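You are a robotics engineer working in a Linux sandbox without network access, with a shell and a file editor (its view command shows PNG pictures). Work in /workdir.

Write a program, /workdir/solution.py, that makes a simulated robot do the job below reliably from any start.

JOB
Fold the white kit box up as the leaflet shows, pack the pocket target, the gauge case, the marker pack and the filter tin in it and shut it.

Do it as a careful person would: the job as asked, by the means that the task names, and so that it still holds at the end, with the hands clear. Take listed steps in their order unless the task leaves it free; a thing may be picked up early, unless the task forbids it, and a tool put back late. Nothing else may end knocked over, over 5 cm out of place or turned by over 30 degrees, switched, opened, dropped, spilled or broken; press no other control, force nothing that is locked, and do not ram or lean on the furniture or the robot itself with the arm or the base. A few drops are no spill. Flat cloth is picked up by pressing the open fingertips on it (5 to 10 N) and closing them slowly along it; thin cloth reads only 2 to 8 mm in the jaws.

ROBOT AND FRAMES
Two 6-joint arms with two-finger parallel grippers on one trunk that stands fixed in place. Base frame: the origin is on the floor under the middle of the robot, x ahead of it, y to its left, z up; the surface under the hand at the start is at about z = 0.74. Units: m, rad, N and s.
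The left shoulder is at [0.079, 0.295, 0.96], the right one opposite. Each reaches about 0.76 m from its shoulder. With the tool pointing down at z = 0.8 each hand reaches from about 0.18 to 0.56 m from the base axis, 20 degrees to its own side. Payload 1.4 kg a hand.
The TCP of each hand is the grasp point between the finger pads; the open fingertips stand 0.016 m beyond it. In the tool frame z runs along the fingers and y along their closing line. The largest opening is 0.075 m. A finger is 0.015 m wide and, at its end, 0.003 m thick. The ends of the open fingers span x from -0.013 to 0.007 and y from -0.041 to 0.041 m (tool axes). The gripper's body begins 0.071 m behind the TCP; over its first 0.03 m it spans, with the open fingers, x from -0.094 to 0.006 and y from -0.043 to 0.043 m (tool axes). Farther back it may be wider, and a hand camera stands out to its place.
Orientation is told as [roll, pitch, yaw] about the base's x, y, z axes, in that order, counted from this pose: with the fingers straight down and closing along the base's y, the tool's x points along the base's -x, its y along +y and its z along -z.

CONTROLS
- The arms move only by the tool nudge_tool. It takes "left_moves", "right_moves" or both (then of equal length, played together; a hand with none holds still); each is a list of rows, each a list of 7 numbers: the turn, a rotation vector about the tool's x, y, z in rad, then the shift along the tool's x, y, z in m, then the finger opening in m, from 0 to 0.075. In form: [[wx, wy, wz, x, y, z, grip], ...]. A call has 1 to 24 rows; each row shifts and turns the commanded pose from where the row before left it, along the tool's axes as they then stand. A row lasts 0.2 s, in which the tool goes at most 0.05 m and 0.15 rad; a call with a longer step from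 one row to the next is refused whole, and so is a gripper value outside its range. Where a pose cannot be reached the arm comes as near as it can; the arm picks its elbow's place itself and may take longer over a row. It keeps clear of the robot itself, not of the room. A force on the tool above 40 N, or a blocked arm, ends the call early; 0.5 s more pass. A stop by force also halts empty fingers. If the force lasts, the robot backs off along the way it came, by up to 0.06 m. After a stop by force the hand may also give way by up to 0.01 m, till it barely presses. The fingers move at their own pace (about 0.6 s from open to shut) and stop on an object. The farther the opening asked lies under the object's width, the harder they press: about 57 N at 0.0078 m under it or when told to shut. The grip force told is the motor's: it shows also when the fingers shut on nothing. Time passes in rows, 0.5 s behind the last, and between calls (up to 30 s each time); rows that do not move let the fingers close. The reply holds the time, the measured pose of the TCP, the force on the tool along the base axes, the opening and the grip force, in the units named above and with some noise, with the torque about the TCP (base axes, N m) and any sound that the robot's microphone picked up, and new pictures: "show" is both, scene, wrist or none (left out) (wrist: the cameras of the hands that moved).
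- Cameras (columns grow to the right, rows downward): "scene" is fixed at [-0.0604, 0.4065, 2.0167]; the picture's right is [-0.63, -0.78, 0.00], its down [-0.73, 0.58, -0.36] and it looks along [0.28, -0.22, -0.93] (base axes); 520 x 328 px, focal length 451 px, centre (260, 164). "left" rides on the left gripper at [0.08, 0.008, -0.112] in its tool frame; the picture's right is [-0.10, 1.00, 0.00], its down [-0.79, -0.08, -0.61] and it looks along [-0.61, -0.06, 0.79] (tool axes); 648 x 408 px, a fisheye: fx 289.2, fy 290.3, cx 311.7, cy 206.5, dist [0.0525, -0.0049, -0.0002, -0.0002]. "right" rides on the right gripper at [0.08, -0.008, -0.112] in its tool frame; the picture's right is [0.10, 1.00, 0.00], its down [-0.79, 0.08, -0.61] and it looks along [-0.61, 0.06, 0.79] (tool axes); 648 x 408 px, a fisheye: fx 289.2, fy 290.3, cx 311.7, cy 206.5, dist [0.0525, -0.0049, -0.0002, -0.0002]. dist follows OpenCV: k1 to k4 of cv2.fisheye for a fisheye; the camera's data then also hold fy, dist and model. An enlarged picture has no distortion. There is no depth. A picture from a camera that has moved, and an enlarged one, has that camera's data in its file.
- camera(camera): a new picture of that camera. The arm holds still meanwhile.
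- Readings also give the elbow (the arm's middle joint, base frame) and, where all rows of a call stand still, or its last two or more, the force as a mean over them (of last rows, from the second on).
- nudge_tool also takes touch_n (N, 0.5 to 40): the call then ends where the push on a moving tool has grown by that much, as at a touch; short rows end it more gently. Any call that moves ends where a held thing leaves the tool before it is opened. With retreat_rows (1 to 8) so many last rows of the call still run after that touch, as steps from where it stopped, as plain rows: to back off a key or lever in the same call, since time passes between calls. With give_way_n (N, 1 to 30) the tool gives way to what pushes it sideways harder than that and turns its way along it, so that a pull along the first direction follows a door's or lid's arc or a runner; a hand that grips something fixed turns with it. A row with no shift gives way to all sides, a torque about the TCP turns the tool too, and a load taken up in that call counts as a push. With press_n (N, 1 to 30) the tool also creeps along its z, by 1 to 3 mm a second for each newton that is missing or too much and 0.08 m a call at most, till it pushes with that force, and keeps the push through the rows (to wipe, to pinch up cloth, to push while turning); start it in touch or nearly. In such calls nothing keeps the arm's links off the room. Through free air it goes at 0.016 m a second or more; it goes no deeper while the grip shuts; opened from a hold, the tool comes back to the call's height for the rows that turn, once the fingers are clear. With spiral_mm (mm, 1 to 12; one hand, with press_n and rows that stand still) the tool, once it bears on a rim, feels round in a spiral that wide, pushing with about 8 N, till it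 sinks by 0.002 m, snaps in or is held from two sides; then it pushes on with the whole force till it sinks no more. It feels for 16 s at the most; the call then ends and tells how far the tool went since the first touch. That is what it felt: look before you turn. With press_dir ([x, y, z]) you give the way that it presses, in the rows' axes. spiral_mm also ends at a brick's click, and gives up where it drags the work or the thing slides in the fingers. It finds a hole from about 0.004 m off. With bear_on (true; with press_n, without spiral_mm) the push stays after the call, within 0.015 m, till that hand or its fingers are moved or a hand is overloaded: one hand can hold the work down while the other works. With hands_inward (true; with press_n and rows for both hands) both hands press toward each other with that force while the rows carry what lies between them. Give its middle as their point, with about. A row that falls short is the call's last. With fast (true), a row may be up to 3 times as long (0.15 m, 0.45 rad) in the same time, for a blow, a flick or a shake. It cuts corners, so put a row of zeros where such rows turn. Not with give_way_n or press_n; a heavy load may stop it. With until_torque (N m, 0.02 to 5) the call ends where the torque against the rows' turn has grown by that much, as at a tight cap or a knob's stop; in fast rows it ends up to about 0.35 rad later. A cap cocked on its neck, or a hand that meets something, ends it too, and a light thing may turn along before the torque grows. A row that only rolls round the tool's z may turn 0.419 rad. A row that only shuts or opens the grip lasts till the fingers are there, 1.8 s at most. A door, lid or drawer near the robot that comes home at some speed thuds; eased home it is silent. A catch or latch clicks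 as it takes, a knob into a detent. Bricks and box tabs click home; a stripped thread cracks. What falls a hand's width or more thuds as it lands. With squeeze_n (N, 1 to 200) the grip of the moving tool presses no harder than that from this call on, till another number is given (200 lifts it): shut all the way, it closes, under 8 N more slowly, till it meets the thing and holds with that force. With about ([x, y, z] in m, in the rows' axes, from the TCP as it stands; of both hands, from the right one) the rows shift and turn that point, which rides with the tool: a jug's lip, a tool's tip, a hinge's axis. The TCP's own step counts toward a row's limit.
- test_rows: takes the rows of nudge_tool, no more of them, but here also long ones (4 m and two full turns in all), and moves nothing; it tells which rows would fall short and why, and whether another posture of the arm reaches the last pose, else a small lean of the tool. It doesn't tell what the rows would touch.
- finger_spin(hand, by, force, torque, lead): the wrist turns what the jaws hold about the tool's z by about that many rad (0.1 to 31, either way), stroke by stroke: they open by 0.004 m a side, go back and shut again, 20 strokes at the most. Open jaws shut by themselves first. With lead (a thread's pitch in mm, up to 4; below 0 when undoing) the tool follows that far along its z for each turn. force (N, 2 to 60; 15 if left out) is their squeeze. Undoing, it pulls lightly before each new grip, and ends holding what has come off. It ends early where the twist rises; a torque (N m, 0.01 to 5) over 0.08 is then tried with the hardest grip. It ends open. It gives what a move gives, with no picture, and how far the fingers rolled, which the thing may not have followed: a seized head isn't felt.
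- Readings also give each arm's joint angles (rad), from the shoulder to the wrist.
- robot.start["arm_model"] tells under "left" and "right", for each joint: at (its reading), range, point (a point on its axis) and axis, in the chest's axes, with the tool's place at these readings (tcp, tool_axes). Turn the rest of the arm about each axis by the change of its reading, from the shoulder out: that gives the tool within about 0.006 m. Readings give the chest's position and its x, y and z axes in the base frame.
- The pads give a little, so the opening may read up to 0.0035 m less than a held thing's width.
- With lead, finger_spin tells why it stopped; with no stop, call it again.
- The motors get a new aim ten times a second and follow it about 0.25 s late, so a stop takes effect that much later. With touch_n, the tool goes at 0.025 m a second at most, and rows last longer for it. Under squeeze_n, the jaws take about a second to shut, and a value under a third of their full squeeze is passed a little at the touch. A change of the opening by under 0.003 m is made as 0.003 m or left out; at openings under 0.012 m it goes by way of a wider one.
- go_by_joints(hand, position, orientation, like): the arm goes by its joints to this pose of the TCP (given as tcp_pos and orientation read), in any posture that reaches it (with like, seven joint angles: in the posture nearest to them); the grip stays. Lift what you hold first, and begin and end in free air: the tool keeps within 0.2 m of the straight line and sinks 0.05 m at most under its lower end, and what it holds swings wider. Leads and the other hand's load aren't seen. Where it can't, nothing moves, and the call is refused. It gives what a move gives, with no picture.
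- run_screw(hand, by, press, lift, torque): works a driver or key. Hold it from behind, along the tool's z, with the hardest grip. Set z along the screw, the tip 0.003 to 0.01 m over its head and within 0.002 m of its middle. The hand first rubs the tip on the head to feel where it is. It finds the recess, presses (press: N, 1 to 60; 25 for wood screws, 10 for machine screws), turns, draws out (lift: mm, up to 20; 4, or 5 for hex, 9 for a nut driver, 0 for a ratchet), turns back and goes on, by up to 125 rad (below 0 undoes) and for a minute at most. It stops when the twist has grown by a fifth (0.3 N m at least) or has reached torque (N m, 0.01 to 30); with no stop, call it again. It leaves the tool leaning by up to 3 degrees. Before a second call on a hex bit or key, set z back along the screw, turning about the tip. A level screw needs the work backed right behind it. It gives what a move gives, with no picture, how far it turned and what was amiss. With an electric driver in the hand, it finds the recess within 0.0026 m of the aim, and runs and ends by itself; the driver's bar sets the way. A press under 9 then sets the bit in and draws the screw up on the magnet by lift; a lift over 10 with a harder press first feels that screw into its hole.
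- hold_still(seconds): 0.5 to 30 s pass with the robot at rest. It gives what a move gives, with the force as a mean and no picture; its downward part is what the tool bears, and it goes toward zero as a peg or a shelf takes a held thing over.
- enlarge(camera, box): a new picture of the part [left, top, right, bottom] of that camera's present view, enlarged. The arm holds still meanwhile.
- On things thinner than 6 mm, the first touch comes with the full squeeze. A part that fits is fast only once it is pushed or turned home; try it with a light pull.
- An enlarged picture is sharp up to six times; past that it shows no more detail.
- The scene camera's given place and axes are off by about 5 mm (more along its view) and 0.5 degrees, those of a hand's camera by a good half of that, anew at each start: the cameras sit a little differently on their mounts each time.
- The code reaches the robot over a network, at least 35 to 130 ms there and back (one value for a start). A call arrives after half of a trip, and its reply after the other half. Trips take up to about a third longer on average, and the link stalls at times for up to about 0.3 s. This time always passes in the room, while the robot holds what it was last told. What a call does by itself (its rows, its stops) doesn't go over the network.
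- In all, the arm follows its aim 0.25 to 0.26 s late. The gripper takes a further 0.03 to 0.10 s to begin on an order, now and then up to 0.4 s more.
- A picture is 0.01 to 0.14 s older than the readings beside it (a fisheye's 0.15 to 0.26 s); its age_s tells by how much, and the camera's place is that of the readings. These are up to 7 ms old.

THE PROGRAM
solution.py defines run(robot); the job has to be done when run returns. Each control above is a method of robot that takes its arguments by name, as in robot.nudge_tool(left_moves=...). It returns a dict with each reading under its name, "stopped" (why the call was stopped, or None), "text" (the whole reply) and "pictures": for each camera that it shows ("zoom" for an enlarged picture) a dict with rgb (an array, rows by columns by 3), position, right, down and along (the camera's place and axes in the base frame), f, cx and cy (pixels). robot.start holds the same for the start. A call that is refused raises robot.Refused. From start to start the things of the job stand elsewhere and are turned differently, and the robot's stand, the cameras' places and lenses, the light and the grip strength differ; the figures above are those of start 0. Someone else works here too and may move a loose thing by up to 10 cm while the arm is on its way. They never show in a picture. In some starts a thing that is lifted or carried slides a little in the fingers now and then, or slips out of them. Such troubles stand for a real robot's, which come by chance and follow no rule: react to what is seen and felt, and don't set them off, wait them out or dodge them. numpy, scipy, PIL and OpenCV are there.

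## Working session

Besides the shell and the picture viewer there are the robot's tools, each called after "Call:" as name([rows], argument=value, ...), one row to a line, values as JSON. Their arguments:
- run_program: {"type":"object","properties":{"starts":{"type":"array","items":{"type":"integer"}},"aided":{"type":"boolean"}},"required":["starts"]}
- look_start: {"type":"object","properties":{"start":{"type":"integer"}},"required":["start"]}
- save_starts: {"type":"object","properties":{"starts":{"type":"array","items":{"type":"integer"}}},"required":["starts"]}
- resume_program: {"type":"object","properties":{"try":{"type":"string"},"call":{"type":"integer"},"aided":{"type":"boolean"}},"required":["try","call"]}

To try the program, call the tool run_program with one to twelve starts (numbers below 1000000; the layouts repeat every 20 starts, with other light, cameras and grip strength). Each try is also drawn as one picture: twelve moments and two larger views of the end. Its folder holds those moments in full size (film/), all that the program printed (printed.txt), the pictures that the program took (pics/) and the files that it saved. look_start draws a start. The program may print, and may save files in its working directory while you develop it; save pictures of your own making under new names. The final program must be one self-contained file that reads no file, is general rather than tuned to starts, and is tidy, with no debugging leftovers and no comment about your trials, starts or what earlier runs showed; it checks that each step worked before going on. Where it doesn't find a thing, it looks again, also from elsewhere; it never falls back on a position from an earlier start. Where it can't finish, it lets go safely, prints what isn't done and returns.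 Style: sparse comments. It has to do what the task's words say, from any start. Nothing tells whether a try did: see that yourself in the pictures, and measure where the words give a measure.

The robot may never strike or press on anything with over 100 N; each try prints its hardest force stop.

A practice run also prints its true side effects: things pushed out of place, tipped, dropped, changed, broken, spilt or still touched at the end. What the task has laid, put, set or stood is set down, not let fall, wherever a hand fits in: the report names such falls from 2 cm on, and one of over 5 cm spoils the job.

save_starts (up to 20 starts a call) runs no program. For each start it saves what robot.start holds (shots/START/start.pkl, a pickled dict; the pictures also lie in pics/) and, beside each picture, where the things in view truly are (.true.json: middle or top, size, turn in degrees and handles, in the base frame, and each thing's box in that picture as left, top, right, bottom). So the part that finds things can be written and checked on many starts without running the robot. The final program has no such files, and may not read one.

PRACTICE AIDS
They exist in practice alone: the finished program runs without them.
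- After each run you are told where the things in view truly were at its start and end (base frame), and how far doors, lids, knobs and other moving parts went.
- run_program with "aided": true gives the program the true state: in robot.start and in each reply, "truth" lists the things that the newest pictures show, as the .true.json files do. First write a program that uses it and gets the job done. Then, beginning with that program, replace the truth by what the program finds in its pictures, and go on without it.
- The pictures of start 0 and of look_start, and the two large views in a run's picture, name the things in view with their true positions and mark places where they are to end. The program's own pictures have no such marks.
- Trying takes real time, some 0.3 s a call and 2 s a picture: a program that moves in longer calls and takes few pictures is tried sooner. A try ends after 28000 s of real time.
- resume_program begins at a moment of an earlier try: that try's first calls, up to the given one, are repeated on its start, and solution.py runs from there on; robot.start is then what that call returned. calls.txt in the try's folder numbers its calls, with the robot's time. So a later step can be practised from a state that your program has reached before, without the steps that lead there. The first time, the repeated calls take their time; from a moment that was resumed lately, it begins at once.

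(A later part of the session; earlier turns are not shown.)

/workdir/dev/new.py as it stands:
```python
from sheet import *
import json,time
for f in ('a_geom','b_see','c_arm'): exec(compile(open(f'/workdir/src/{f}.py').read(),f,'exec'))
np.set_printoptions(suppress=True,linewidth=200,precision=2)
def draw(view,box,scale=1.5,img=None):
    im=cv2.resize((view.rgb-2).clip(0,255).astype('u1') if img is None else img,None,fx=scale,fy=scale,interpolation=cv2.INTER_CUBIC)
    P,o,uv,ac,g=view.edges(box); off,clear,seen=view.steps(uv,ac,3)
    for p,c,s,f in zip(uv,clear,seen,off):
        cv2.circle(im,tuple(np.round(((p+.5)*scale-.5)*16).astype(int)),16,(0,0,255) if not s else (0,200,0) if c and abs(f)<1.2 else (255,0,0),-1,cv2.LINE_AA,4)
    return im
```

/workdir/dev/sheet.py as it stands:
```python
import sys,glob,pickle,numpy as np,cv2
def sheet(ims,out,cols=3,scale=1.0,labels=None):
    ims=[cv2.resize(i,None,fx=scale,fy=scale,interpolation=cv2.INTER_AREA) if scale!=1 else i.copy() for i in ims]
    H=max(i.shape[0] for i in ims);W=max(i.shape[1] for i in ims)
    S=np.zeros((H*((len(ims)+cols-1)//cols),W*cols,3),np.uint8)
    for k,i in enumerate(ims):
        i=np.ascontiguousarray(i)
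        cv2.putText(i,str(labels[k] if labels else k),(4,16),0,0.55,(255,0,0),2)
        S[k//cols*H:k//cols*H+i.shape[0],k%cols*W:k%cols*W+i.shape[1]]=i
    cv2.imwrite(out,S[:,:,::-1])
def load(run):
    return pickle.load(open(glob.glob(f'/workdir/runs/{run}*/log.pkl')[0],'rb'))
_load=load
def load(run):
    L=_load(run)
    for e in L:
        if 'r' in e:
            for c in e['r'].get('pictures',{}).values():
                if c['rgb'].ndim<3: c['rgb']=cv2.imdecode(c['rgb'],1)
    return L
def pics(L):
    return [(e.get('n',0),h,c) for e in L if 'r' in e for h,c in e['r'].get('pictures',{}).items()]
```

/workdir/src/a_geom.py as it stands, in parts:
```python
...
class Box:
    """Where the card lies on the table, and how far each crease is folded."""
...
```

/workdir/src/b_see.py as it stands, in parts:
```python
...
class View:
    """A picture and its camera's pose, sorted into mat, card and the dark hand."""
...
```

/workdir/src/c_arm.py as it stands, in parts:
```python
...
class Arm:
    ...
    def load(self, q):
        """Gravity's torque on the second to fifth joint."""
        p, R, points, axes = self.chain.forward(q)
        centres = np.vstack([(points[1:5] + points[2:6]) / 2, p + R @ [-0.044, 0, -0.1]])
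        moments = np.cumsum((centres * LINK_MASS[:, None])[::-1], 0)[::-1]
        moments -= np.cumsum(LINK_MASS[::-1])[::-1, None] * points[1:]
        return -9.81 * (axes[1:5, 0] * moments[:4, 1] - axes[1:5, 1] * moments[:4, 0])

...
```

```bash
            p, _ = box.bent(front=front, top=top, inner=total - top).on('inner', X, -179.5, -3.5 - gap)
            finger, force = box.way(0, cos(tilt), sin(tilt)) * grip / 2, box.way(0, inward, -down)
            return (p - finger, tool(box.way(0, sin(tilt), -cos(tilt)), box.way(1, 0)), grip,
                    wrench(force, np.cross(finger, force)))

        p, R, grip, _ = pose(front, roll, 20, 0.05, 0, 0, 10)
        self.swing(arm, p + UP * 0.04, R, grip=grip)
        self.line(arm, [(p, R)], rest=1)
        for f, total, *rest in ((front + 8, roll + 8, 20, 0.05, 1.5, 1), (70, roll + 12, 20, 0.05, 2, 3),
                                (86, roll + 22, 20, 0.05, 1, 6), (88, 90, 15, 0.05, -1, 9), (88, 110, 10, 0.05, -2.5, 11),
                                (88, 130, 5, 0.045, -4, 11), (88, 145, 0, 0.04, -5, 9)):
            front, roll = max(front, f), max(roll, min(total, 145))
            self.line(arm, [pose(front, roll, *rest)], step=0.006, rest=1)
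        for grip, Z, down in ((0.03, 26, 8), (0.022, 25, 6), (0.014, 24, 6), (0, 23, 6)):
            self.line(arm, [(box.at(X, -83.2, Z), tool(-UP, box.way(1, 0)), grip, -UP * down)],
                      step=0.003, rest=3, loose=True)

    def seat_tabs(self, X=58):
        """With the fingers round the double wall, lean the hand on its top till the tabs click."""
        arm, box = self.left, self.box

        def pose(lean, down, grip, Z=17):
            return (box.at(X, -83.2, Z), tool(box.way(sin(lean), 0, -cos(lean)), box.way(1, 0)), grip,
                    wrench(-UP * down, np.cross(box.way(-0.13, 0), -UP * down)))

        self.heard = ''
        self.line(arm, [pose(0, 0, 0.012), pose(21, 0, 0.012)], step=0.004, rest=2, loose=True)
        for down, grip in ((10, 0.012), (20, 0.012), (25, 0.012), (29, 0.012), (29, 0.009), (32, 0.009), (32, 0.013)):
            self.line(arm, [pose(22, down, grip)], step=0.004, rest=2, loose=True)
            if self.heard.count('click') > 1:
                break
        self.line(arm, [pose(22, 0, 0.012), pose(10, 0, 0.03), pose(0, 0, 0.04), pose(0, 0, 0.04, 80)], loose=True)

    def lift_lid(self, last=96):
        """Pinch the lid's flap and swing lid and back wall up about the back crease."""
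        arm, box = self.left, self.box

        def pose(back, flap, grip=0.0, torque=0.0, pull=0.0, above=0.0):
            p, R = box.bent(back=back, lid=0, flap=flap).on('flap', 0, 321.7 + above)
            force = box.way(0, -sin(back), cos(back)) * torque / 0.21 + box.way(0, cos(back), sin(back)) * pull
            return p, about(R[:, 2], 32) @ tool(-R[:, 1], box.way(-1, 0)), grip, force

        first, flap = box['back'], np.clip(box['flap'], 45, 80)
        self.swing(arm, *pose(first, flap, above=55)[:2], grip=0.035)
        self.line(arm, [pose(first, flap, 0.035), pose(first, flap + 5, 0.012)], rest=1)
        self.line(arm, [pose(first, flap + 5)], grip=0, rest=3)
        self.line(arm, [pose(deg, 80 - 55 * deg / last, 0, 0.2, 4) for deg in np.linspace(first, last, 13)], rest=1)
        self.wait(8)
        self.line(arm, [pose(deg, 80 - 55 * deg / last) for deg in np.linspace(last, last * 0.55, 4)[1:]], rest=1)
        p, R = arm.aim()
        self.line(arm, [(p, R, 0.05)], grip=0.05, rest=1)
        self.line(arm, [(p - R[:, 2] * 0.04, R)])
E
cat > e_job.py <<'E'
# ---------------------------------------------------------------- the job

# Where each good goes, in box coordinates; a lane stays free for a finger to hold the base down.
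PLACES = {'pocket target': (-38, 36), 'gauge case': (38, 36), 'marker pack': (-50, -28), 'filter tin': (50, -28)}
LEFT, NEAR = np.array([0.0, 1, 0]), np.array([-1.0, 0, 0])


class Job(Folder):

    def repeat(self, what, times, step, *arguments):
        """Call a step, which looks and acts, until it finds its work done."""
        for _ in range(times):
            try:
                if step(*arguments):
                    return
            except Fault as fault:
                self.recover(fault)
        raise Unfinished(what)

    def recover(self, fault):
        for arm in self.arms:
            for _ in range(3):
                try:
                    if arm.tip()[0][2] < TABLE + 0.1:
                        if arm.grip < arm.opening + 0.002 and not arm.push.any():
                            self.set_grip(arm, min(OPEN, arm.opening + 0.02), loose=True, squeeze_n=200)
                        self.rise(arm)
                    break
                except Fault:
                    continue

    def park(self, arm):
        if arm.tip()[0][2] < TABLE + 0.09 or arm.push.any():
            self.rise(arm)
        self.swing(arm, np.array([0.28, -0.25, 0.93] if arm is self.right else [0.3, 0.5, 0.97]), DOWN)

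    def hold(self, X, Y, force):
        """Keep the card down with the right hand."""
        if not self.right.push.any():
            p = self.box.at(X, Y, 3)
            self.press(self.right, p, self.right.upright(p, 25), force)

    # -- looking

    def view(self, arm, tip=None, R=None, grip=OPEN):
        if tip is not None:
            self.swing(arm, tip, R, grip=grip, rest=1, show='wrist')
        state = arm.state()
        view = View(self.reply['pictures'][arm.name], *arm.camera(state, arm.errors))
        view.arm, view.state = arm, state
        return view

    def views(self, arm, X, Y):
        height = max(0.15, self.box.rim()[0][:, 2].max() - TABLE + 0.05)
        views, target = [], self.box.at(X, Y) + UP * height
        for spin in (0, 75, -75):
            p = target - (spin == 0) * 0.04 * unit((target - arm.base) * [1, 1, 0])
            try:
                views.append(self.view(arm, p, arm.upright(p, 0, spin)))
            except Fault:
                if arm.adrift:
                    raise
        return views

    def look(self, arm, X, Y, *creases):
        self.box = self.estimate(self.views(arm, X, Y), creases)
        return self.box

    def learn(self, view, shots, spans):
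        """Add a view of the flat blank to an arm's calibration."""
        arm, box = view.arm, self.box
        fit = Fit([view], box, spans, 1e-5, {}, (0.02, 0.06))
        if fit.hit.sum() < max(80, 0.7 * fit.seen.sum()):
            return False
        Q = np.kron(np.eye(2), box.R)
        covariance = Q.T @ fit.covariance[3:, 3:] @ Q + np.diag(np.repeat([0.0005, 0.0015], 3) ** 2)
        shots.append((view.state, (view.eye - box.at(0, 0)) @ box.R, box.R.T @ view.axes,
                      np.linalg.inv(np.linalg.cholesky(covariance))))
        self.box = box.moved(calibrate(arm, shots, box.pose, fixed=arm is self.right))
        return True

    def find(self, arm, places, seen):
        """Look down from these places till the flat blank shows; gives the arm's first calibration shots."""
        shots, known = [], self.box
        for x, y in places:
            p = np.array([x, y, 0.96])
            view = self.view(arm, p, arm.upright(p))
            seen.append(view)
            self.box = find_blank(view)[1]
            fit = Fit([view], self.box, (25, 15, 8, 4), 1e-5, {}, (0.02, 0.06))
            if fit.hit.sum() > max(150, 0.8 * fit.seen.sum()):
                if arm is self.right:
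                    Q = known.R @ self.box.R.T
                    view.eye, view.axes = known.at(0, 0) + Q @ (view.eye - self.box.at(0, 0)), Q @ view.axes
                    self.box = known
                if self.learn(view, shots, (4, 3)):
                    return shots
        raise Unfinished('the flat box is not to be seen')

    def calibrate(self, arm, shots, seen, centre):
        for k, (dx, dy, z, lean, sway, spin) in enumerate((
                (0, 0.03, 0.13, 0, 0, 0), (-0.06, 0.06, 0.06, 0, 0, -80), (0.06, 0.02, 0.06, 20, 0, -70),
                (-0.06, 0.1, 0.07, 0, 20, 80), (0.04, 0.11, 0.06, 15, -20, 70), (0, -0.06, 0.07, 30, 0, 0),
                (0.04, 0.12, 0.06, 10, 15, 0))):
            p = np.array([centre[0] + dx, centre[1] + dy, TABLE + z])
            R = arm.facing(p, lean, spin, sway)
            if arm.reaches((p, R)):
                seen.append(self.view(arm, p, R, OPEN * (k % 2 == 0)))
                self.learn(seen[-1], shots, (40, 25, 15, 8, 4, 3) if len(shots) < 3 else (15, 8, 4, 3))
        if len(shots) < 5:
            raise Unfinished('the flat box is not seen well enough')
        self.rise(arm, 0.15)

    def survey(self):
        """Find the blank, calibrate both arms on it and map the free part of the mat."""
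        left, right, seen = self.left, self.right, []
        self.park(right)
        shots = self.find(left, ((0.34, 0.2), (0.42, 0.25), (0.3, 0.35), (0.38, 0.05)), seen)
        x, y = self.box.pose[:2]
        self.calibrate(left, shots, seen, (np.clip(x, 0.36, 0.44), np.clip(y, 0.16, 0.3)))
        for p in np.array([(0.42, 0.3, 0.95), (0.4, 0.55, 0.95), (0.25, 0.5, 0.97)]):
            seen.append(self.view(left, p, left.upright(p, 10 * (p[0] > 0.3))))
        shots = self.find(right, ((0.36, -0.1), (0.42, 0), (0.3, -0.2)), seen)
        self.calibrate(right, shots, seen, (np.clip(x, 0.36, 0.42), np.clip(y - 0.2, -0.05, 0.02)))
        seen.append(self.view(right, np.array([0.28, -0.25, 0.93]), DOWN))
        self.map_table(seen)

    def map_table(self, views):
        free = self.box.cuts(self.box.at(0, 0, 5000), GROUND.reshape(-1, 3)).reshape(GROUND.shape[:2])
        mat = np.zeros_like(free)
        for view in views:
            view.eye, view.axes = view.arm.camera(view.state, view.arm.errors)
            mat |= view.shows(narrow(view.mat, 3), GROUND) & (np.linalg.norm(GROUND - view.eye, axis=-1) < 0.55)
        x, y = GROUND[:, 0, 0], GROUND[0, :, 1]
        self.table_edge = np.percentile(x[mat[:, (y > 0.3) & (y < 0.6)].argmax(0)], 20)
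        free = narrow(widen(free | mat, 5), 5) | (x < self.table_edge + 0.02)[:, None]
        self.room = distance_transform_edt(free) * CELL

    def crowding(self, box):
        """By how much the card comes too near to other things, or its base to the table's edge."""
        cells = (box.rim()[0][::4, :2] - GROUND[0, 0, :2]) / CELL
        room = map_coordinates(self.room, cells.T, order=1, mode='nearest').min()
        return max(0, 0.025 - room) + max(0, self.table_edge + 0.1 - box.pose[0])

    def spot(self, y, yaw):
        """The free place nearest to where the arms work best."""
        def cost(pose):
            return 2 * abs(pose[0] - 0.385) + pose[1] + 20 * self.crowding(self.box.moved(pose))
        return np.array(min(((x, y + dy, yaw) for x in np.arange(0.355, 0.44, 0.01)
                             for dy in np.arange(0, 0.13, 0.01)), key=cost))

    # -- sides and ears

    def grip_on(self, name):
        """Where on a side's edge the hand works best, its camera's side, and how far it can lever there."""
        best, s = (None, None, 0), 1 if name == 'sideR' else -1
        for Y in (-10, -55, 35):
            for side in (self.box.way(0, -1), self.box.way(0, 1)):
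                edge = (s * 139, Y)
                pose, first, last = self.lever_poses(name, edge, side)
                p = self.box.at(*edge)
                clear = p[0] > 0.28 or p[0] > 0.225 and p[1] > 0.3
                on_table = self.box.at(s * 80, Y)[0] > self.table_edge + 0.01
                if clear and on_table and self.left.reaches(pose(first, above=0.07)) and min(last, 39) > best[2]:
                    best = edge, side, min(last, 39)
        return best

    def bring_near(self):
        """Push a far blank toward the robot by its far edge."""
        arm, box = self.left, self.look(self.left, 0, 0)
        if max(self.grip_on(name)[2] for name in ('sideL', 'sideR')) >= 33:
            return True
        R = tool(box.way(-sin(30), 0, -cos(30)), box.way(1, 0))
        p, way = box.at(-150, 60, 2), box.way(1, 0)
        self.swing(arm, p + (UP + way * 0.6) * 0.07, R, grip=OPEN)
        self.line(arm, [(p + UP * 0.004, R), (p, R, OPEN, -UP * 3)], step=0.015, rest=1)
        far = np.clip(box.pose[0] - 0.43, 0.03, 0.12)
        self.line(arm, [(p + way * far, R, OPEN, way * 2 - UP * 3)], step=0.008, rest=1)
        self.line(arm, [(p + way * (far - 0.005) + UP * 0.005, R)])
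        self.box = box.moved(box.pose + way * (far - 0.008))
        self.rise(arm)

    def side(self, name):
        box = self.look(self.left, 0, 0, name, 'fear' + name[-1], 'bear' + name[-1])
        placed = norm((box.pose - self.work)[:2]) < 0.03 and abs(wrap(box.pose[2] - 180)) < 8
        if box[name] > 85 and placed:
            return True
        edge, side, _ = self.grip_on(name)
        if edge is None:
            raise Unfinished('a side is out of reach')
        if box[name] < 10:
            self.lever(name, edge, side)
        elif box[name] > 72 and placed:
            self.crush(name, edge, NEAR, 156)
        elif r := self.take(name, edge, side):
            if not placed:
                self.carry([(*self.work, 0)], self.left.push[3:] * 0.7)
                side = self.box.R @ box.R.T @ side
            self.flatten(name, edge, side, r, 20, 8)

    def sides(self):
        self.repeat('the flat box is out of reach', 4, self.bring_near)
        self.work = self.spot(0.32, 180)
        for name in sorted(('sideL', 'sideR'), key=lambda name: -self.grip_on(name)[2]):
            self.repeat('a side does not stand', 12, self.side, name)

    def ear(self, name):
        self.hold(0, 316, 9)
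        angle = self.look(self.left, 0, -40 if name[0] == 'f' else 20, name, 'side' + name[-1])[name]
        if 83 < angle < 100:
            return True
        self.swing_ear(name, *((68, 1) if angle > 90 else (155, 8) if angle < 60 else (162, 8)))

    def ears(self):
        for name in ('fearL', 'fearR', 'bearR', 'bearL'):
            self.repeat('an ear does not stay in', 5, self.ear, name)

    # -- the front wall

    def front(self):
        self.hold(0, 316, 9)
        box, edge = self.look(self.left, 0, -90, 'front', 'top', 'inner'), (15, -187.1)
        if box['roll'] > 165 and box['front'] > 82:
            return True
        if box['front'] > 30:
            self.roll_in()
            self.seat_tabs()
        elif box['roll'] < 12:
            self.lever('roll', edge, box.way(1, 0))
        elif r := self.take('roll', edge, box.way(1, 0)):
            self.raise_front(edge[0], r)

    def front_wall(self):
        self.repeat('the tabs of the front wall are not in', 12, self.front)
        self.park(self.right)

    # -- the lid

    def turn_path(self):
        """Poses that turn the box about its middle, with the lid passing the robot's side."""
        yaws = np.linspace(self.box.pose[2] % 360, 0, 9) if abs(wrap(self.box.pose[2])) > 20 else []

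        def poses(x, y):
            return [(x + 0.118 * sin(yaw) - 0.04 * sin(yaw), y - 0.118 * cos(yaw), yaw) for yaw in yaws]

        def cost(centre):
            crowding = max((self.crowding(self.box.moved(pose)) for pose in poses(*centre)), default=0)
            return 2 * abs(centre[0] - 0.375) + centre[1] + 20 * crowding

        return poses(*min(((x, y) for x in np.arange(0.345, 0.43, 0.015) for y in np.arange(0.36, 0.5, 0.03)), key=cost))

    def turn(self):
        arm, box = self.left, self.look(self.left, 0, 0)
        if norm((box.pose - self.work)[:2]) < 0.025 and abs(wrap(box.pose[2])) < 7:
            return True
        p, R = box.at(91.5, 45, 28), tool(-UP, box.way(0, 1))
        path = [(*pose, 0.005) for pose in (box.pose, *self.turn_path(), self.work)]
        self.swing(arm, p + UP * 0.06, R, grip=0.04)
        self.line(arm, [(p, R)], rest=1)
        self.set_grip(arm, 0, rest=3)
        self.carry(path + [(*self.work, 0)])
        self.let_go(arm)

    def turn_round(self):
        self.work = self.spot(0.07, 0)
        self.repeat('the box is not turned round', 4, self.turn)

    def tuck(self, name, edge, side, low, high):
        """Crease a wing or the flap of the lid till it rests between two angles."""
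        angle = self.look(self.left, 0, 240, name)[name]
        if low < angle < high:
            return True
        if angle < 10:
            self.lever(name, edge, side)
        elif r := self.take(name, edge, side):
            if name == 'flap':
                self.overfold(name, edge, side, r, 128)
            else:
                self.flatten(name, edge, side, r, 10, 8 * (angle > 70))

    def lid_creases(self):
        for name, X in (('wingR', 126.4), ('wingL', -126.4)):
            self.repeat('a wing does not stand', 10, self.tuck, name, (X, 230), self.box.way(0, 1), 88, 110)
        self.repeat('the flap does not stand', 10, self.tuck, 'flap', (0, 335.8), self.box.way(-1, 0), 55, 110)

    def back(self):
        if self.look(self.left, 0, 200, 'back', 'lid', 'flap')['back'] > 28:
            return True
        self.hold(0, 0, 12)
        self.lift_lid()

    def back_wall(self):
        self.repeat('the back wall is not up', 4, self.back)
        self.park(self.right)
        self.park(self.left)

    # -- packing

    def put(self, name):
        arm, R = self.right, about(LEFT, -20) @ DOWN
        p = self.spy(name)
        if np.abs(self.box.local(p)[:2]).max() < 80:
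            return True
        self.view(arm, p + UP * 0.13, R)
        for _ in range(4):
            p = self.spy(name)
            p[2] = 0.749
            self.line(arm, [(p + UP * 0.06, R, 0.06)], rest=1, show='wrist')
            self.line(arm, [(p + UP * 0.025, R, 0.06)], rest=1, show='wrist')
            if norm((self.spy(name) - p)[:2]) < 0.003:
                break
        self.line(arm, [(p, R)], rest=1)
        self.set_grip(arm, 0, rest=5, squeeze_n=20)
        q, Q = self.box.at(*PLACES[name], 8.5), self.box.R @ R
        self.line(arm, [(p + UP * 0.065, R)], step=0.025, rest=1, show='wrist')
        self.line(arm, [(q + UP * 0.065, Q)], step=0.025, rest=1, show='wrist')
        self.line(arm, [(q + UP * 0.01, Q), (q, Q)], step=0.025, rest=2)
        self.set_grip(arm, arm.opening + 0.012)
        self.line(arm, [(q + UP * 0.075, Q)], squeeze_n=200)
        self.look(arm, 0, -20)

    def pack(self):
        self.look(self.right, 0, -20)
        for name in PLACES:
            self.repeat(f'the {name} is not in the box', 5, self.put, name)

    # -- shutting

    def leaning(self, toward_lid, toward_robot):
        R = tool(self.box.way(0, -sin(toward_lid), -cos(toward_lid)), self.box.way(-1, 0))
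        return about(R[:, 1] * np.sign(np.cross(R[:, 1], R[:, 2]) @ self.box.way(1, 0)), toward_robot) @ R

    def on_lid(self, deg, S=135, newtons=1.2, gap=0.0):
        """The left fingertip on the lid's outer face, S from its crease, with the lid at this slope."""
        back = min(deg, 90)
        off = 27 * np.tan(np.radians(max(0, 67 - deg))) + np.interp(deg, (100, 150), (5, 3)) + gap
        p, R = self.box.bent(back=back, lid=deg - back).on('lid', 0, 134.7 + S, -off)
        return p, self.leaning(np.interp(deg, (100, 160), (35, 25)), 25), 0, R[:, 2] * newtons

    def lower_lid(self):
        left, right, box = self.left, self.right, self.box
        first = box['back'] + box['lid']
        self.press(right, box.at(-8, -3), self.leaning(-42, 10), 10)
        p, R, *_ = self.on_lid(first, gap=25)
        self.swing(left, p + box.way(0, 0.02, 0.03), R, grip=0)
        self.line(left, [self.on_lid(first, newtons=0, gap=15)], rest=1)
        self.line(left, [self.on_lid(deg) for deg in np.linspace(first, 120, 12)], rest=1)
        p, R = right.tip()[0], right.aim()[1]
        self.line(right, [(p, R, 0, -UP * 2), (box.at(0, -30, 45), R), (box.at(0, -60, 70), R), (box.at(0, -150, 85), R)])
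        self.swing(right, box.at(0, -150, 86), self.leaning(-30, 15))
        self.line(left, [self.on_lid(deg, S, 160 / S) for deg, S in ((130, 130), (140, 120), (150, 110), (160, 110))],
                  step=0.01, rest=1)

    def tuck_flap(self):
        """Push the flap in past the front wall with the right fingertip while the left lowers the lid."""
        left, right, box, R = self.left, self.right, self.box, self.leaning(-30, 15)
        self.line(right, [(box.at(0, -120, 86), R)], rest=1)
        lead, sink = np.zeros(3), 0.0
        for deg, down, Y, Z, inward, times in ((160, 1.5, -94, 82, 1, 1), (160, 2, -84, 78, 3, 1), (160, 2.5, -76, 75, 4.5, 1),
                                               (160, 2.5, -71, 74, 5, 5), (164, 2.5, -73, 63, 5, 3),
                                               (168, 2.5, -75, 53, 5, 3), (173, 5, -78, 53, 4, 1)):
            p, Q, _, force = self.on_lid(deg, 110, down)
            for _ in range(times):
                self.play({left: left.plan([(p + UP * sink, Q, 0, force - box.way(0, 0.35 * inward))], step=0.004, rest=1),
                           right: right.plan([(box.at(0, Y, Z) + lead, R, 0, box.way(0, inward))], step=0.006, rest=1)})
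                miss = box.at(0, Y, Z) - right.tip()[0]
                lead, sink = lead + miss * [0.8, 0.8, 0.6], sink + 0.6 * (p - left.tip()[0])[2]
                if norm(miss) < 0.003:
                    break
        self.line(right, [(box.at(0, -82, 58), R), (box.at(0, -125, 75), R)])
        for deg, down in ((177, 5), (180, 7)):
            self.line(left, [self.on_lid(deg, 110, down)], step=0.004, rest=2)

    def lid(self):
        box = self.look(self.right, 0, -20, 'back', 'lid', 'flap')
        if box['back'] + box['lid'] > 172:
            return True
        self.lower_lid()
        self.tuck_flap()
        self.rise(self.left)
        self.park(self.left)

    def shut(self):
        self.repeat('the lid is not shut', 2, self.lid)
        self.park(self.right)

    STEPS = (survey, sides, ears, front_wall, turn_round, lid_creases, back_wall, pack, shut)


def run(robot):
    job = Job(robot)
    try:
        for step in job.STEPS:
            step(job)
    except (Fault, Unfinished) as trouble:
        job.recover(trouble)
        print('Not done:', trouble)
E
cd /workdir/dev; cat > ov.py <<'E'


# ======== development overlay
import pickle,sys,base64,traceback,time,zlib
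LOG=[]
SHORT={'right side':'sideR','left side':'sideL','right front ear':'fearR','left front ear':'fearL','right back ear':'bearR','left back ear':'bearL','front wall':'front','wall top':'top','inner wall':'inner','back wall':'back','lid':'lid','lid flap':'flap','right lid wing':'wingR','left lid wing':'wingL'}
GOODN=('pocket target','gauge case','marker pack','filter tin')
def say(*a): LOG.append(dict(tag='say',t=' '.join(str(np.round(x,1)) if isinstance(x,(np.ndarray,float)) else str(x) for x in a)))
def I(v): return '['+' '.join(f'{x:.0f}' for x in v)+']'
def felt(a):
    p,R,P,A=a.chain.forward(a.q); lag=a.friction(a.q)
    return np.linalg.lstsq(np.cross(A,p+R@TIP-P)/(STIFFNESS*lag)[:,None],(a.asked-a.q)/lag-a.lead,rcond=None)[0]
class Spy:
    def __init__(s,robot): s._r=robot; s.start=robot.start; s.Refused=robot.Refused; s.n=0
    def __getattr__(s,name):
        def f(**k):
            r=getattr(s._r,name)(**k); s.n+=1
            return r
        return f
def where():
    f=sys._getframe(2); out=[]
    while f:
        if f.f_code.co_name not in ('call','play','line','repeat','run','<module>','look','estimate','<lambda>','views','main') and 'solution' in f.f_code.co_filename: out.append(f.f_code.co_name)
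        f=f.f_back
    return '.'.join(out[:2][::-1])
class Dev(Job):
    T=None
    def note_truth(s,r):
        if s.T is None: s.T=dict(ang={},goods={},box=None,boff=np.zeros(3),tilt=0)
        T=s.T; ch=[]
        for t in r.get('truth',[]):
            k=SHORT.get(t['name'][14:])
            if k and 'now' in t:
                if abs(t['now']-T.setdefault('shown',{}).get(k,0))>1.5: T['shown'][k]=t['now']; ch.append(f'{k}={t["now"]:.0f}')
                T['ang'][k]=t['now']
            elif t['name']=='white kit box':
                b=np.r_[t['centre'][:2],t['yaw']]
                if T['box'] is None or norm((b-T.get('sb',b))[:2])>.0015 or abs(wrap(b[2]-T.get('sb',b)[2]))>1.5 or abs(t.get('tilt',0)-T['tilt'])>1: ch.append(f'BOX{I(b*[1e3,1e3,1])}'+(f't{t["tilt"]}' if t.get('tilt') else '')); T['sb']=b
                T['box']=b; T['tilt']=t.get('tilt',0)
            elif t['name'] in GOODN:
                g=np.r_[t['centre'],t.get('yaw',0),t.get('tilt',0)]; o=T['goods'].get(t['name'])
                if o is not None and norm((g-o)[:3])>.002: ch.append(t['name'][:5]+I(g*[1e3,1e3,1e3,1,1]))
                T['goods'][t['name']]=g
        return ' '.join(ch)
    def call(s,control,**k):
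        try: r=Job.call(s,control,**k)
        except Fault as e: say('REFUSED',control,e); raise
        s.pend=(where(),[a for a in s.arms if a.name+'_moves' in k],s.note_truth(r),control)
        if control!='nudge_tool': s.trace()
        return r
    def trace(s):
        if not getattr(s,'pend',None): return
        w,arms,ch,control=s.pend; s.pend=None; r=s.reply; b=s.box or Box([0,0,0]); t=f'  {s.robot.n} {w}'
        for a in arms:
            (p,R),(q,Q)=a.tip(),a.aim(); t+=f' {a.name[0].upper()}{I(b.local(p))} e{I((p-q)@b.R/MM)} F{I(felt(a)@b.R)} o{a.opening/MM:.1f}/{a.squeeze:.0f}'
        bad=r['stopped'] or next((x for x in r['text'].split('\n') if 'out of reach' in x),'')
        say(t,ch,r.get('heard') or '',('!! '+bad[:150]) if bad else '')
    def play(s,*a,**k):
        try: Job.play(s,*a,**k)
        finally: s.trace()
    def recover(s,fault):
        say('FAULT',s.robot.n,where(),str(fault)[:200],[f.name for f in traceback.extract_tb(fault.__traceback__)][1:5]); Job.recover(s,fault)
    def view(s,arm,*a,**k):
        v=Job.view(s,arm,*a,**k); c=s.reply['pictures'][arm.name]
        v.id=len(LOG); LOG.append(dict(tag='view',n=s.robot.n,where=where(),arm=arm.name,pic={**c,'rgb':cv2.imencode('.jpg',c['rgb'],[cv2.IMWRITE_JPEG_QUALITY,95])[1]},eye=v.eye,axes=v.axes,tip=arm.tip(),opening=arm.opening,T=pickle.loads(pickle.dumps(s.T))))
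        return v
    def true_box(s): return Box(s.T['box']+s.T['boff'],s.T['ang'])
    def estimate(s,views,*a,**k):
        e=dict(tag='look',n=s.robot.n,where=where(),ids=[v.id for v in views],args=a,kw=k,prior=(s.box.pose,s.box.angles),T=pickle.loads(pickle.dumps(s.T))); LOG.append(e)
        aided=s.T['box'] is not None
        if CFG.get('truth'): b=s.true_box(); msg=''
        else:
            t0=time.time(); b=Job.estimate(s,views,*a,**k); msg=f'{time.time()-t0:.1f}s'
            if aided:
                t=s.true_box(); d=b.pose-t.pose; d[2]=wrap(d[2])
                msg+=f' ERR {I(d*[1e3,1e3,1])} '+' '.join(f'{n}{b[n]-t[n]:+.0f}' for n in NAMES[1:] if abs(b[n]-t[n])>3)
        e['got']=(b.pose,b.angles)
        say('look',s.robot.n,e['where'],I(b.pose*[1e3,1e3,1]),' '.join(f'{n}={b[n]:.0f}' for n in NAMES[1:] if abs(b[n]-s.box[n])>2.5),msg)
        return b
    def spy(s,name):
        if 'pictures' in s.reply and 'right' in s.reply['pictures']: s.view(s.right)
        return s.T['goods'][name][:3].copy()
    def map_table(s,views):
        Job.map_table(s,views)
        if s.T['box'] is not None: s.T['boff']=s.box.pose-s.T['box']; s.T['boff'][2]=wrap(s.T['boff'][2])
        LOG.append(dict(tag='map',room=s.room,box=s.box.pose)); say('edge',s.table_edge*1e3,'boff',s.T['boff']*[1e3,1e3,1])
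    def save(s,name):
        d={k:v for k,v in s.__dict__.items() if k not in('robot','reply','arms','left','right','box','pend')}
        d['box']=(s.box.pose,s.box.angles); d['n']=s.robot.n
        d['arms']=[({k:v for k,v in a.__dict__.items() if k!='chain'},a.chain.__dict__) for a in s.arms]
        open(f'state_{name}.pkl','wb').write(zlib.compress(pickle.dumps(d))); say('== saved',name,'at call',s.robot.n,f't={s.reply["time_s"]:.0f}')
def restore(blob,spy):
    d=pickle.loads(zlib.decompress(blob)); s=Dev.__new__(Dev); s.robot=spy; s.reply=spy.start; spy.n=d.pop('n'); arms=[]
    for ad,cd in d.pop('arms'):
        a=Arm.__new__(Arm); a.__dict__.update(ad); a.chain=Chain.__new__(Chain); a.chain.__dict__.update(cd); arms.append(a)
    s.__dict__.update(d); s.box=Box(*s.box); s.arms=tuple(arms); s.left,s.right=arms
    return s
def run(robot):
    np.set_printoptions(suppress=True); spy=Spy(robot); names=[f.__name__ for f in Job.STEPS]
    if CFG.get('state'): s=restore(base64.b64decode(CFG['state']),spy)
    else: s=Dev(spy); s.note_truth(robot.start)
    try:
        if 'main' in globals() and CFG.get('state'): main(s)
        else:
            for n in names[names.index(CFG['after'])+1 if CFG.get('after') else 0:names.index(CFG.get('upto','shut'))+1]:
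                getattr(s,n)(); s.save(n)
            if 'main' in globals(): main(s)
        say('END ok',' '.join(f'{k}={v:.0f}' for k,v in s.T['ang'].items()))
    except (Fault,Unfinished) as e:
        say('END FAILED',s.robot.n,repr(e)[:200],[f.name for f in traceback.extract_tb(e.__traceback__)][1:6])
        s.recover(e); print('Not done:',e)
    except Exception: say('END CRASH',traceback.format_exc()[-700:])
    pickle.dump(LOG,open('log.pkl','wb')); open('say.txt','w').write('\n'.join(e['t'] for e in LOG if e['tag']=='say')+'\n')
E
cat > mk2.py <<'E'
# mk2.py [final] [truth=1] [upto=step] [from=run:step] [exp=file]
import sys,glob,base64,re
A=dict((a.split('=')+[1])[:2] for a in sys.argv[1:]); src='\n\n'.join(open(f).read() for f in sorted(glob.glob('/workdir/src/*.py')))
if 'final' not in A:
    if 'from' in A:
        run,step=A.pop('from').split(':'); d=glob.glob(f'/workdir/runs/{run}*')[0]; A['after']=step
        A['state']=base64.b64encode(open(f'{d}/state_{step}.pkl','rb').read()).decode()
        print(d.split('/')[-1],re.findall(f'== saved {step} at call (\\d+)',open(d+'/say.txt').read()))
    src+=open('/workdir/dev/ov.py').read()+(open(f'/workdir/dev/{A["exp"]}.py').read() if 'exp' in A else '')+f'\nCFG={A!r}\n'
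open('/workdir/solution.py','w').write(src); compile(src,'s','exec')
E
cat > sm.sh <<'E'
#!/bin/bash
# sm.sh N : summary of the last N runs
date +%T; for d in $(ls -d /workdir/runs/* | tail -${1:-1}); do echo "## $(basename $d)"; grep -E "${2:-^[^ ]|!!}" $d/say.txt | cut -c1-${3:-210}; done
E
chmod +x sm.sh; python3 mk2.py truth=1
```

```text
(no output)
```

Call:
run_program(starts=[13], aided=true)

```text
start 13: the program ran to its end; ended at 207 s after 79 calls; force stops 0; side effects: none; picture: runs/088_start13/film.png
truly, at the start (base frame, m): white kit box middle [0.402, 0.173, 0.741], turned 176.0 degrees; pocket target middle [0.343, -0.234, 0.752], turned -90.0 degrees; white kit box inside top [0.402, 0.171, 0.743], turned 176.0 degrees; gauge case middle [0.343, -0.31, 0.754], turned -90.0 degrees; marker pack middle [0.447, -0.234, 0.753], turned -90.0 degrees; filter tin middle [0.447, -0.31, 0.753], turned -90.0 degrees; kit goods tray middle [0.395, -0.272, 0.746], turned -90.0 degrees; white kit box lid flap middle [0.377, -0.144, 0.741], turned to 0.0 degrees (shut 90.0, open 0.0); white kit box right back ear middle [0.278, 0.072, 0.741], turned to 0.0 degrees (shut 90.0, open 0.0); white kit box right lid wing middle [0.28, -0.038, 0.741], turned to 0.0 degrees (shut 90.0, open 0.0); white kit box right side middle [0.287, 0.182, 0.741], turned to 0.0 degrees (shut 90.0, open 0.0); white kit box back wall middle [0.393, 0.062, 0.741], turned to -0.0 degrees (shut 90.0, open 0.0); white kit box lid middle [0.385, -0.043, 0.741], turned to 0.0 degrees (shut 90.0, open 0.0); white kit box left lid wing middle [0.49, -0.054, 0.741], turned to 0.0 degrees (shut 90.0, open 0.0); white kit box right front ear middle [0.296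, 0.294, 0.741], turned to -0.0 degrees (shut 90.0, open 0.0); white kit box left back ear middle [0.509, 0.054, 0.741], turned to 0.0 degrees (shut 90.0, open 0.0)
truly, at the end (base frame, m): white kit box middle [0.356, 0.313, 0.741], turned -178.0 degrees; pocket target middle [0.343, -0.234, 0.752], turned -90.0 degrees; white kit box inside top [0.356, 0.311, 0.743], turned -178.0 degrees; gauge case middle [0.343, -0.31, 0.754], turned -90.0 degrees; marker pack middle [0.447, -0.234, 0.753], turned -90.0 degrees; filter tin middle [0.447, -0.31, 0.753], turned -90.0 degrees; white kit box left side middle [0.446, 0.315, 0.766], turned to 93.9 degrees (shut 90.0, open 0.0); white kit box front wall middle [0.353, 0.424, 0.742], turned to 0.0 degrees (shut 90.0, open 0.0); white kit box back wall middle [0.359, 0.202, 0.742], turned to 0.0 degrees (shut 90.0, open 0.0); white kit box right side middle [0.24, 0.309, 0.742], turned to 0.2 degrees (shut 90.0, open 0.0); white kit box left front ear middle [0.461, 0.422, 0.767], turned to -37.6 degrees (shut 90.0, open 0.0); white kit box left back ear middle [0.465, 0.211, 0.767], turned to -37.8 degrees (shut 90.0, open 0.0); white kit box wall top middle [0.352, 0.451, 0.742], turned to -0.0 degrees (shut 90.0, open 0.0); white kit box right front ear middle [0.237, 0.422, 0.742], turned to 0.3 degrees (shut 90.0, open 0.0); white kit box right back ear middle [0.244, 0.199, 0.742], turned to 0.1 degrees (shut 90.0, open 0.0); white kit box inner wall middle [0.351, 0.478, 0.742], turned to -0.1 degrees (shut 90.0, open 0.0)
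truly, parts that move: white kit box lid flap turns from 90 (shut) to 0 (open) degrees: 0 at the start, 0 to 0 on the way, 0 at the end; white kit box right back ear turns from 90 (shut) to 0 (open) degrees: 0 at the start, 0 to 0.1 on the way, 0.1 at the end; white kit box right lid wing turns from 90 (shut) to 0 (open) degrees: 0 at the start, 0 to 0 on the way, 0 at the end; white kit box right side turns from 90 (shut) to 0 (open) degrees: 0 at the start, 0 to 0.2 on the way, 0.2 at the end; white kit box back wall turns from 90 (shut) to 0 (open) degrees: -0 at the start, -0 to 0.1 on the way, 0 at the end; white kit box lid turns from 90 (shut) to 0 (open) degrees: 0 at the start, 0 to 0 on the way, 0 at the end; white kit box left lid wing turns from 90 (shut) to 0 (open) degrees: 0 at the start, 0 to 0.5 on the way, 0.5 at the end; white kit box right front ear turns from 90 (shut) to 0 (open) degrees: -0 at the start, -0 to 0.3 on the way, 0.3 at the end
Not done: a side is out of reach
```

```bash
cd /workdir/dev; ./sm.sh
```

```text
05:19:22
## 088_start13
edge 200.0 boff [2.8 5.7 0.4]
== saved survey at call 22 t=55
look 25 sides.bring_near [405 179 176]  
look 28 sides.side [405 179 176]  
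look 39 sides.side [404 179 176] sideL=8 
look 50 sides.side [394 177 176] sideL=13 
look 64 sides.side [359 319 -178] sideL=78 
look 76 sides.side [359 319 -178] sideL=94 fearL=-38 bearL=-38 
look 79 sides.side [359 319 -178]  
END FAILED 79 Unfinished('a side is out of reach') ['sides', 'repeat', 'side']
FAULT 79  a side is out of reach ['sides', 'repeat', 'side']
```

```bash
cd /workdir/dev; sed -n '23,90p' ../runs/088*/say.txt | cut -c1-150; cat > c3.py <<'E'
from new import *
L=pickle.load(open(sorted(glob.glob('/workdir/runs/*'))[-1]+'/log.pkl','rb'))
m=[e for e in L if e['tag']=='map'][0]; im=cv2.applyColorMap((m['room']*2000).clip(0,255).astype('u1'),cv2.COLORMAP_VIRIDIS)[::-1,::-1,::-1]
ims=[cv2.resize(im,(648,360),interpolation=cv2.INTER_NEAREST)]
for e in [e for e in L if e['tag']=='view'][-12:-1]:
    c={**e['pic'],'rgb':cv2.imdecode(e['pic']['rgb'],1)}; T=e['T']; v=View(c,e['eye'],e['axes']); ims.append(draw(v,Box(T['box']+T['boff'],T['ang']),1,c['rgb']))
sheet(ims,'/workdir/pics/a.png',3,.85)
E
./py c3.py
```

```text
edge 200.0 boff [2.8 5.7 0.4]
== saved survey at call 22 t=55
  23 view.swing L[42 -12 148] e[4 -1 -2] F[-1 0 1] o74.9/0   
  24 view.swing L[1 -1 149] e[1 -1 -1] F[-0 1 -1] o74.9/0   
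  25 view.swing L[0 -0 151] e[0 -0 1] F[-0 -0 -2] o74.9/0   
look 25 sides.bring_near [405 179 176]  
  26 view.swing L[37 -11 149] e[-2 -0 -1] F[0 0 1] o74.9/0   
  27 view.swing L[2 -2 149] e[2 -2 -1] F[-0 1 -1] o74.9/0   
  28 view.swing L[0 -1 151] e[0 -1 1] F[-0 0 -1] o74.9/0   
look 28 sides.side [405 179 176]  
  29 lever.swing L[-109 -11 70] e[1 -1 -2] F[-0 0 -0] o65.0/0   
  30 side.lever L[-113 -10 5] e[0 -0 -0] F[-0 0 -1] o65.0/0   
  31 side.lever L[-111 -10 1] e[2 0 -0] F[2 0 -19] o64.7/0   
  32 side.lever L[-109 -8 2] e[1 2 0] F[2 -0 -20] o55.9/12   
  33 side.lever L[-103 -11 10] e[5 -1 -2] F[0 -0 -17] o54.3/9 sideL=23  
  34 side.lever L[-94 -11 14] e[8 -1 -5] F[0 -0 -12] o37.7/0 sideL=8  
  35 side.lever L[-111 -11 30] e[-9 -1 11] F[-2 -0 -7] o74.9/0   
  36 side.lever L[-100 -11 88] e[2 -1 -2] F[-0 0 0] o74.9/0   
  37 view.swing L[39 -10 150] e[0 1 0] F[0 -0 1] o74.9/0   
  38 view.swing L[1 -1 150] e[1 -1 0] F[-0 0 -1] o74.9/0   
  39 view.swing L[-1 -1 152] e[-1 -1 2] F[-0 -0 -2] o74.9/0   
look 39 sides.side [404 179 176] sideL=8 
  40 lever.swing L[-107 -13 69] e[2 -3 -2] F[-0 1 2] o64.0/0   
  41 side.lever L[-112 -12 5] e[0 -2 -0] F[-0 0 0] o64.0/0   
  42 side.lever L[-109 -11 1] e[3 -1 -1] F[2 0 -19] o63.7/0   
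  43 side.lever L[-109 -9 2] e[0 1 0] F[2 -0 -20] o54.1/10   
  44 side.lever L[-104 -12 8] e[4 -2 -2] F[1 0 -18] o52.8/11 sideL=27  
  45 side.lever L[-100 -12 14] e[4 -2 -2] F[1 0 -12] o43.7/13 BOX[394 172 176] sideL=33  
  46 side.lever L[-115 -11 27] e[-11 -1 10] F[-1 0 -6] o74.9/0 BOX[391 171 176] sideL=13  
  47 side.lever L[-102 -11 86] e[2 -1 -1] F[-0 0 -1] o74.9/0   
  48 view.swing L[37 -10 150] e[-1 1 -0] F[0 -0 -1] o74.9/0   
  49 view.swing L[1 -1 149] e[1 -1 -1] F[-0 1 -1] o74.9/0   
  50 view.swing L[-0 -1 150] e[-0 -1 0] F[-0 0 -1] o74.9/0   
look 50 sides.side [394 177 176] sideL=13 
  51 take.swing L[-110 -10 58] e[-0 0 -4] F[0 0 0] o74.9/0   
  52 side.take L[-109 -10 5] e[1 0 2] F[-0 0 -1] o74.9/0   
  53 side.take L[-114 -10 7] e[1 0 4] F[-1 -0 -8] o38.5/2 BOX[387 171 176] sideL=16  
  54 side.take L[-89 -10 42] e[2 0 7] F[-2 -0 -5] o2.1/54 sideL=88  
  55 side.carry L[-88 -157 42] e[-10 1 7] F[-1 -1 -4] o2.1/54 BOX[396 312 180] sideL=91  
  56 side.flatten L[-61 -10 33] e[9 0 -3] F[1 -1 -12] o2.1/54 BOX[379 315 179] sideL=121  
  57 side.flatten L[-49 -11 21] e[8 -1 -4] F[2 0 -12] o8.8/3 BOX[376 314 -180] sideL=139 fearL=-5 bearL=-5  
  58 side.flatten L[-51 -10 15] e[2 -0 -6] F[4 1 -17] o17.9/2 sideL=141 fearL=-9 bearL=-10  
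  59 flatten.wait bearL=-11  
  60 side.flatten L[-84 -10 38] e[4 0 -4] F[-0 0 0] o33.8/0 BOX[356 313 -178] sideL=78 fearL=0 bearL=0  
  61 side.flatten L[-87 -9 81] e[1 1 -0] F[-1 -0 -1] o33.8/0   
  62 view.swing L[39 3 150] e[-0 0 0] F[-0 -0 -1] o74.9/0   
  63 view.swing L[2 -0 149] e[2 -0 -1] F[-0 0 0] o74.9/0   
  64 view.swing L[1 -0 150] e[1 -0 -0] F[-0 -0 -1] o74.9/0   
look 64 sides.side [359 319 -178] sideL=78 
  65 crush.swing L[-96 -11 88] e[5 -1 -0] F[-1 0 1] o0.0/42   
  66 side.crush L[-102 -11 51] e[-1 -1 -1] F[0 0 -2] o0.0/42   
  67 side.crush L[-102 -12 51] e[-3 -2 3] F[1 0 -6] o0.0/41   
  68 side.crush L[-55 -12 35] e[1 -2 1] F[-0 0 -14] o0.0/42 sideL=140 fearL=-8 bearL=-8  
  69 side.crush L[-53 -12 31] e[4 -2 -3] F[-0 0 -20] o0.0/41 sideL=145 fearL=-19 bearL=-20  
  70 side.crush L[-50 -12 27] e[4 -2 -3] F[-0 0 -24] o0.0/42 sideL=150 fearL=-34 bearL=-34  
  71 side.crush L[-46 -12 18] e[6 -2 -8] F[0 0 -25] o0.0/42 sideL=162 fearL=-74 bearL=-74  
  72 side.crush L[-85 -11 52] e[5 -1 3] F[-1 0 -2] o0.0/42 sideL=98 fearL=-38 bearL=-38  
  73 side.crush L[-90 -11 90] e[0 -1 1] F[-0 0 -1] o0.0/42 sideL=94  
  74 view.swing L[38 -2 150] e[-2 -3 -0] F[0 1 -0] o74.9/0   
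  75 view.swing L[2 -0 151] e[2 -0 1] F[-1 0 -1] o74.9/0   
  76 view.swing L[1 -1 150] e[1 -1 1] F[-0 0 -1] o74.9/0   
look 76 sides.side [359 319 -178] sideL=94 fearL=-38 bearL=-38 
  77 view.swing L[39 -1 151] e[-1 -1 1] F[0 0 -1] o74.9/0   
  78 view.swing L[1 -1 150] e[1 -1 0] F[-0 1 -1] o74.9/0   
  79 view.swing L[1 -1 151] e[1 -1 1] F[-1 -0 -1] o74.9/0   
look 79 sides.side [359 319 -178]  
END FAILED 79 Unfinished('a side is out of reach') ['sides', 'repeat', 'side']
FAULT 79  a side is out of reach ['sides', 'repeat', 'side']
```

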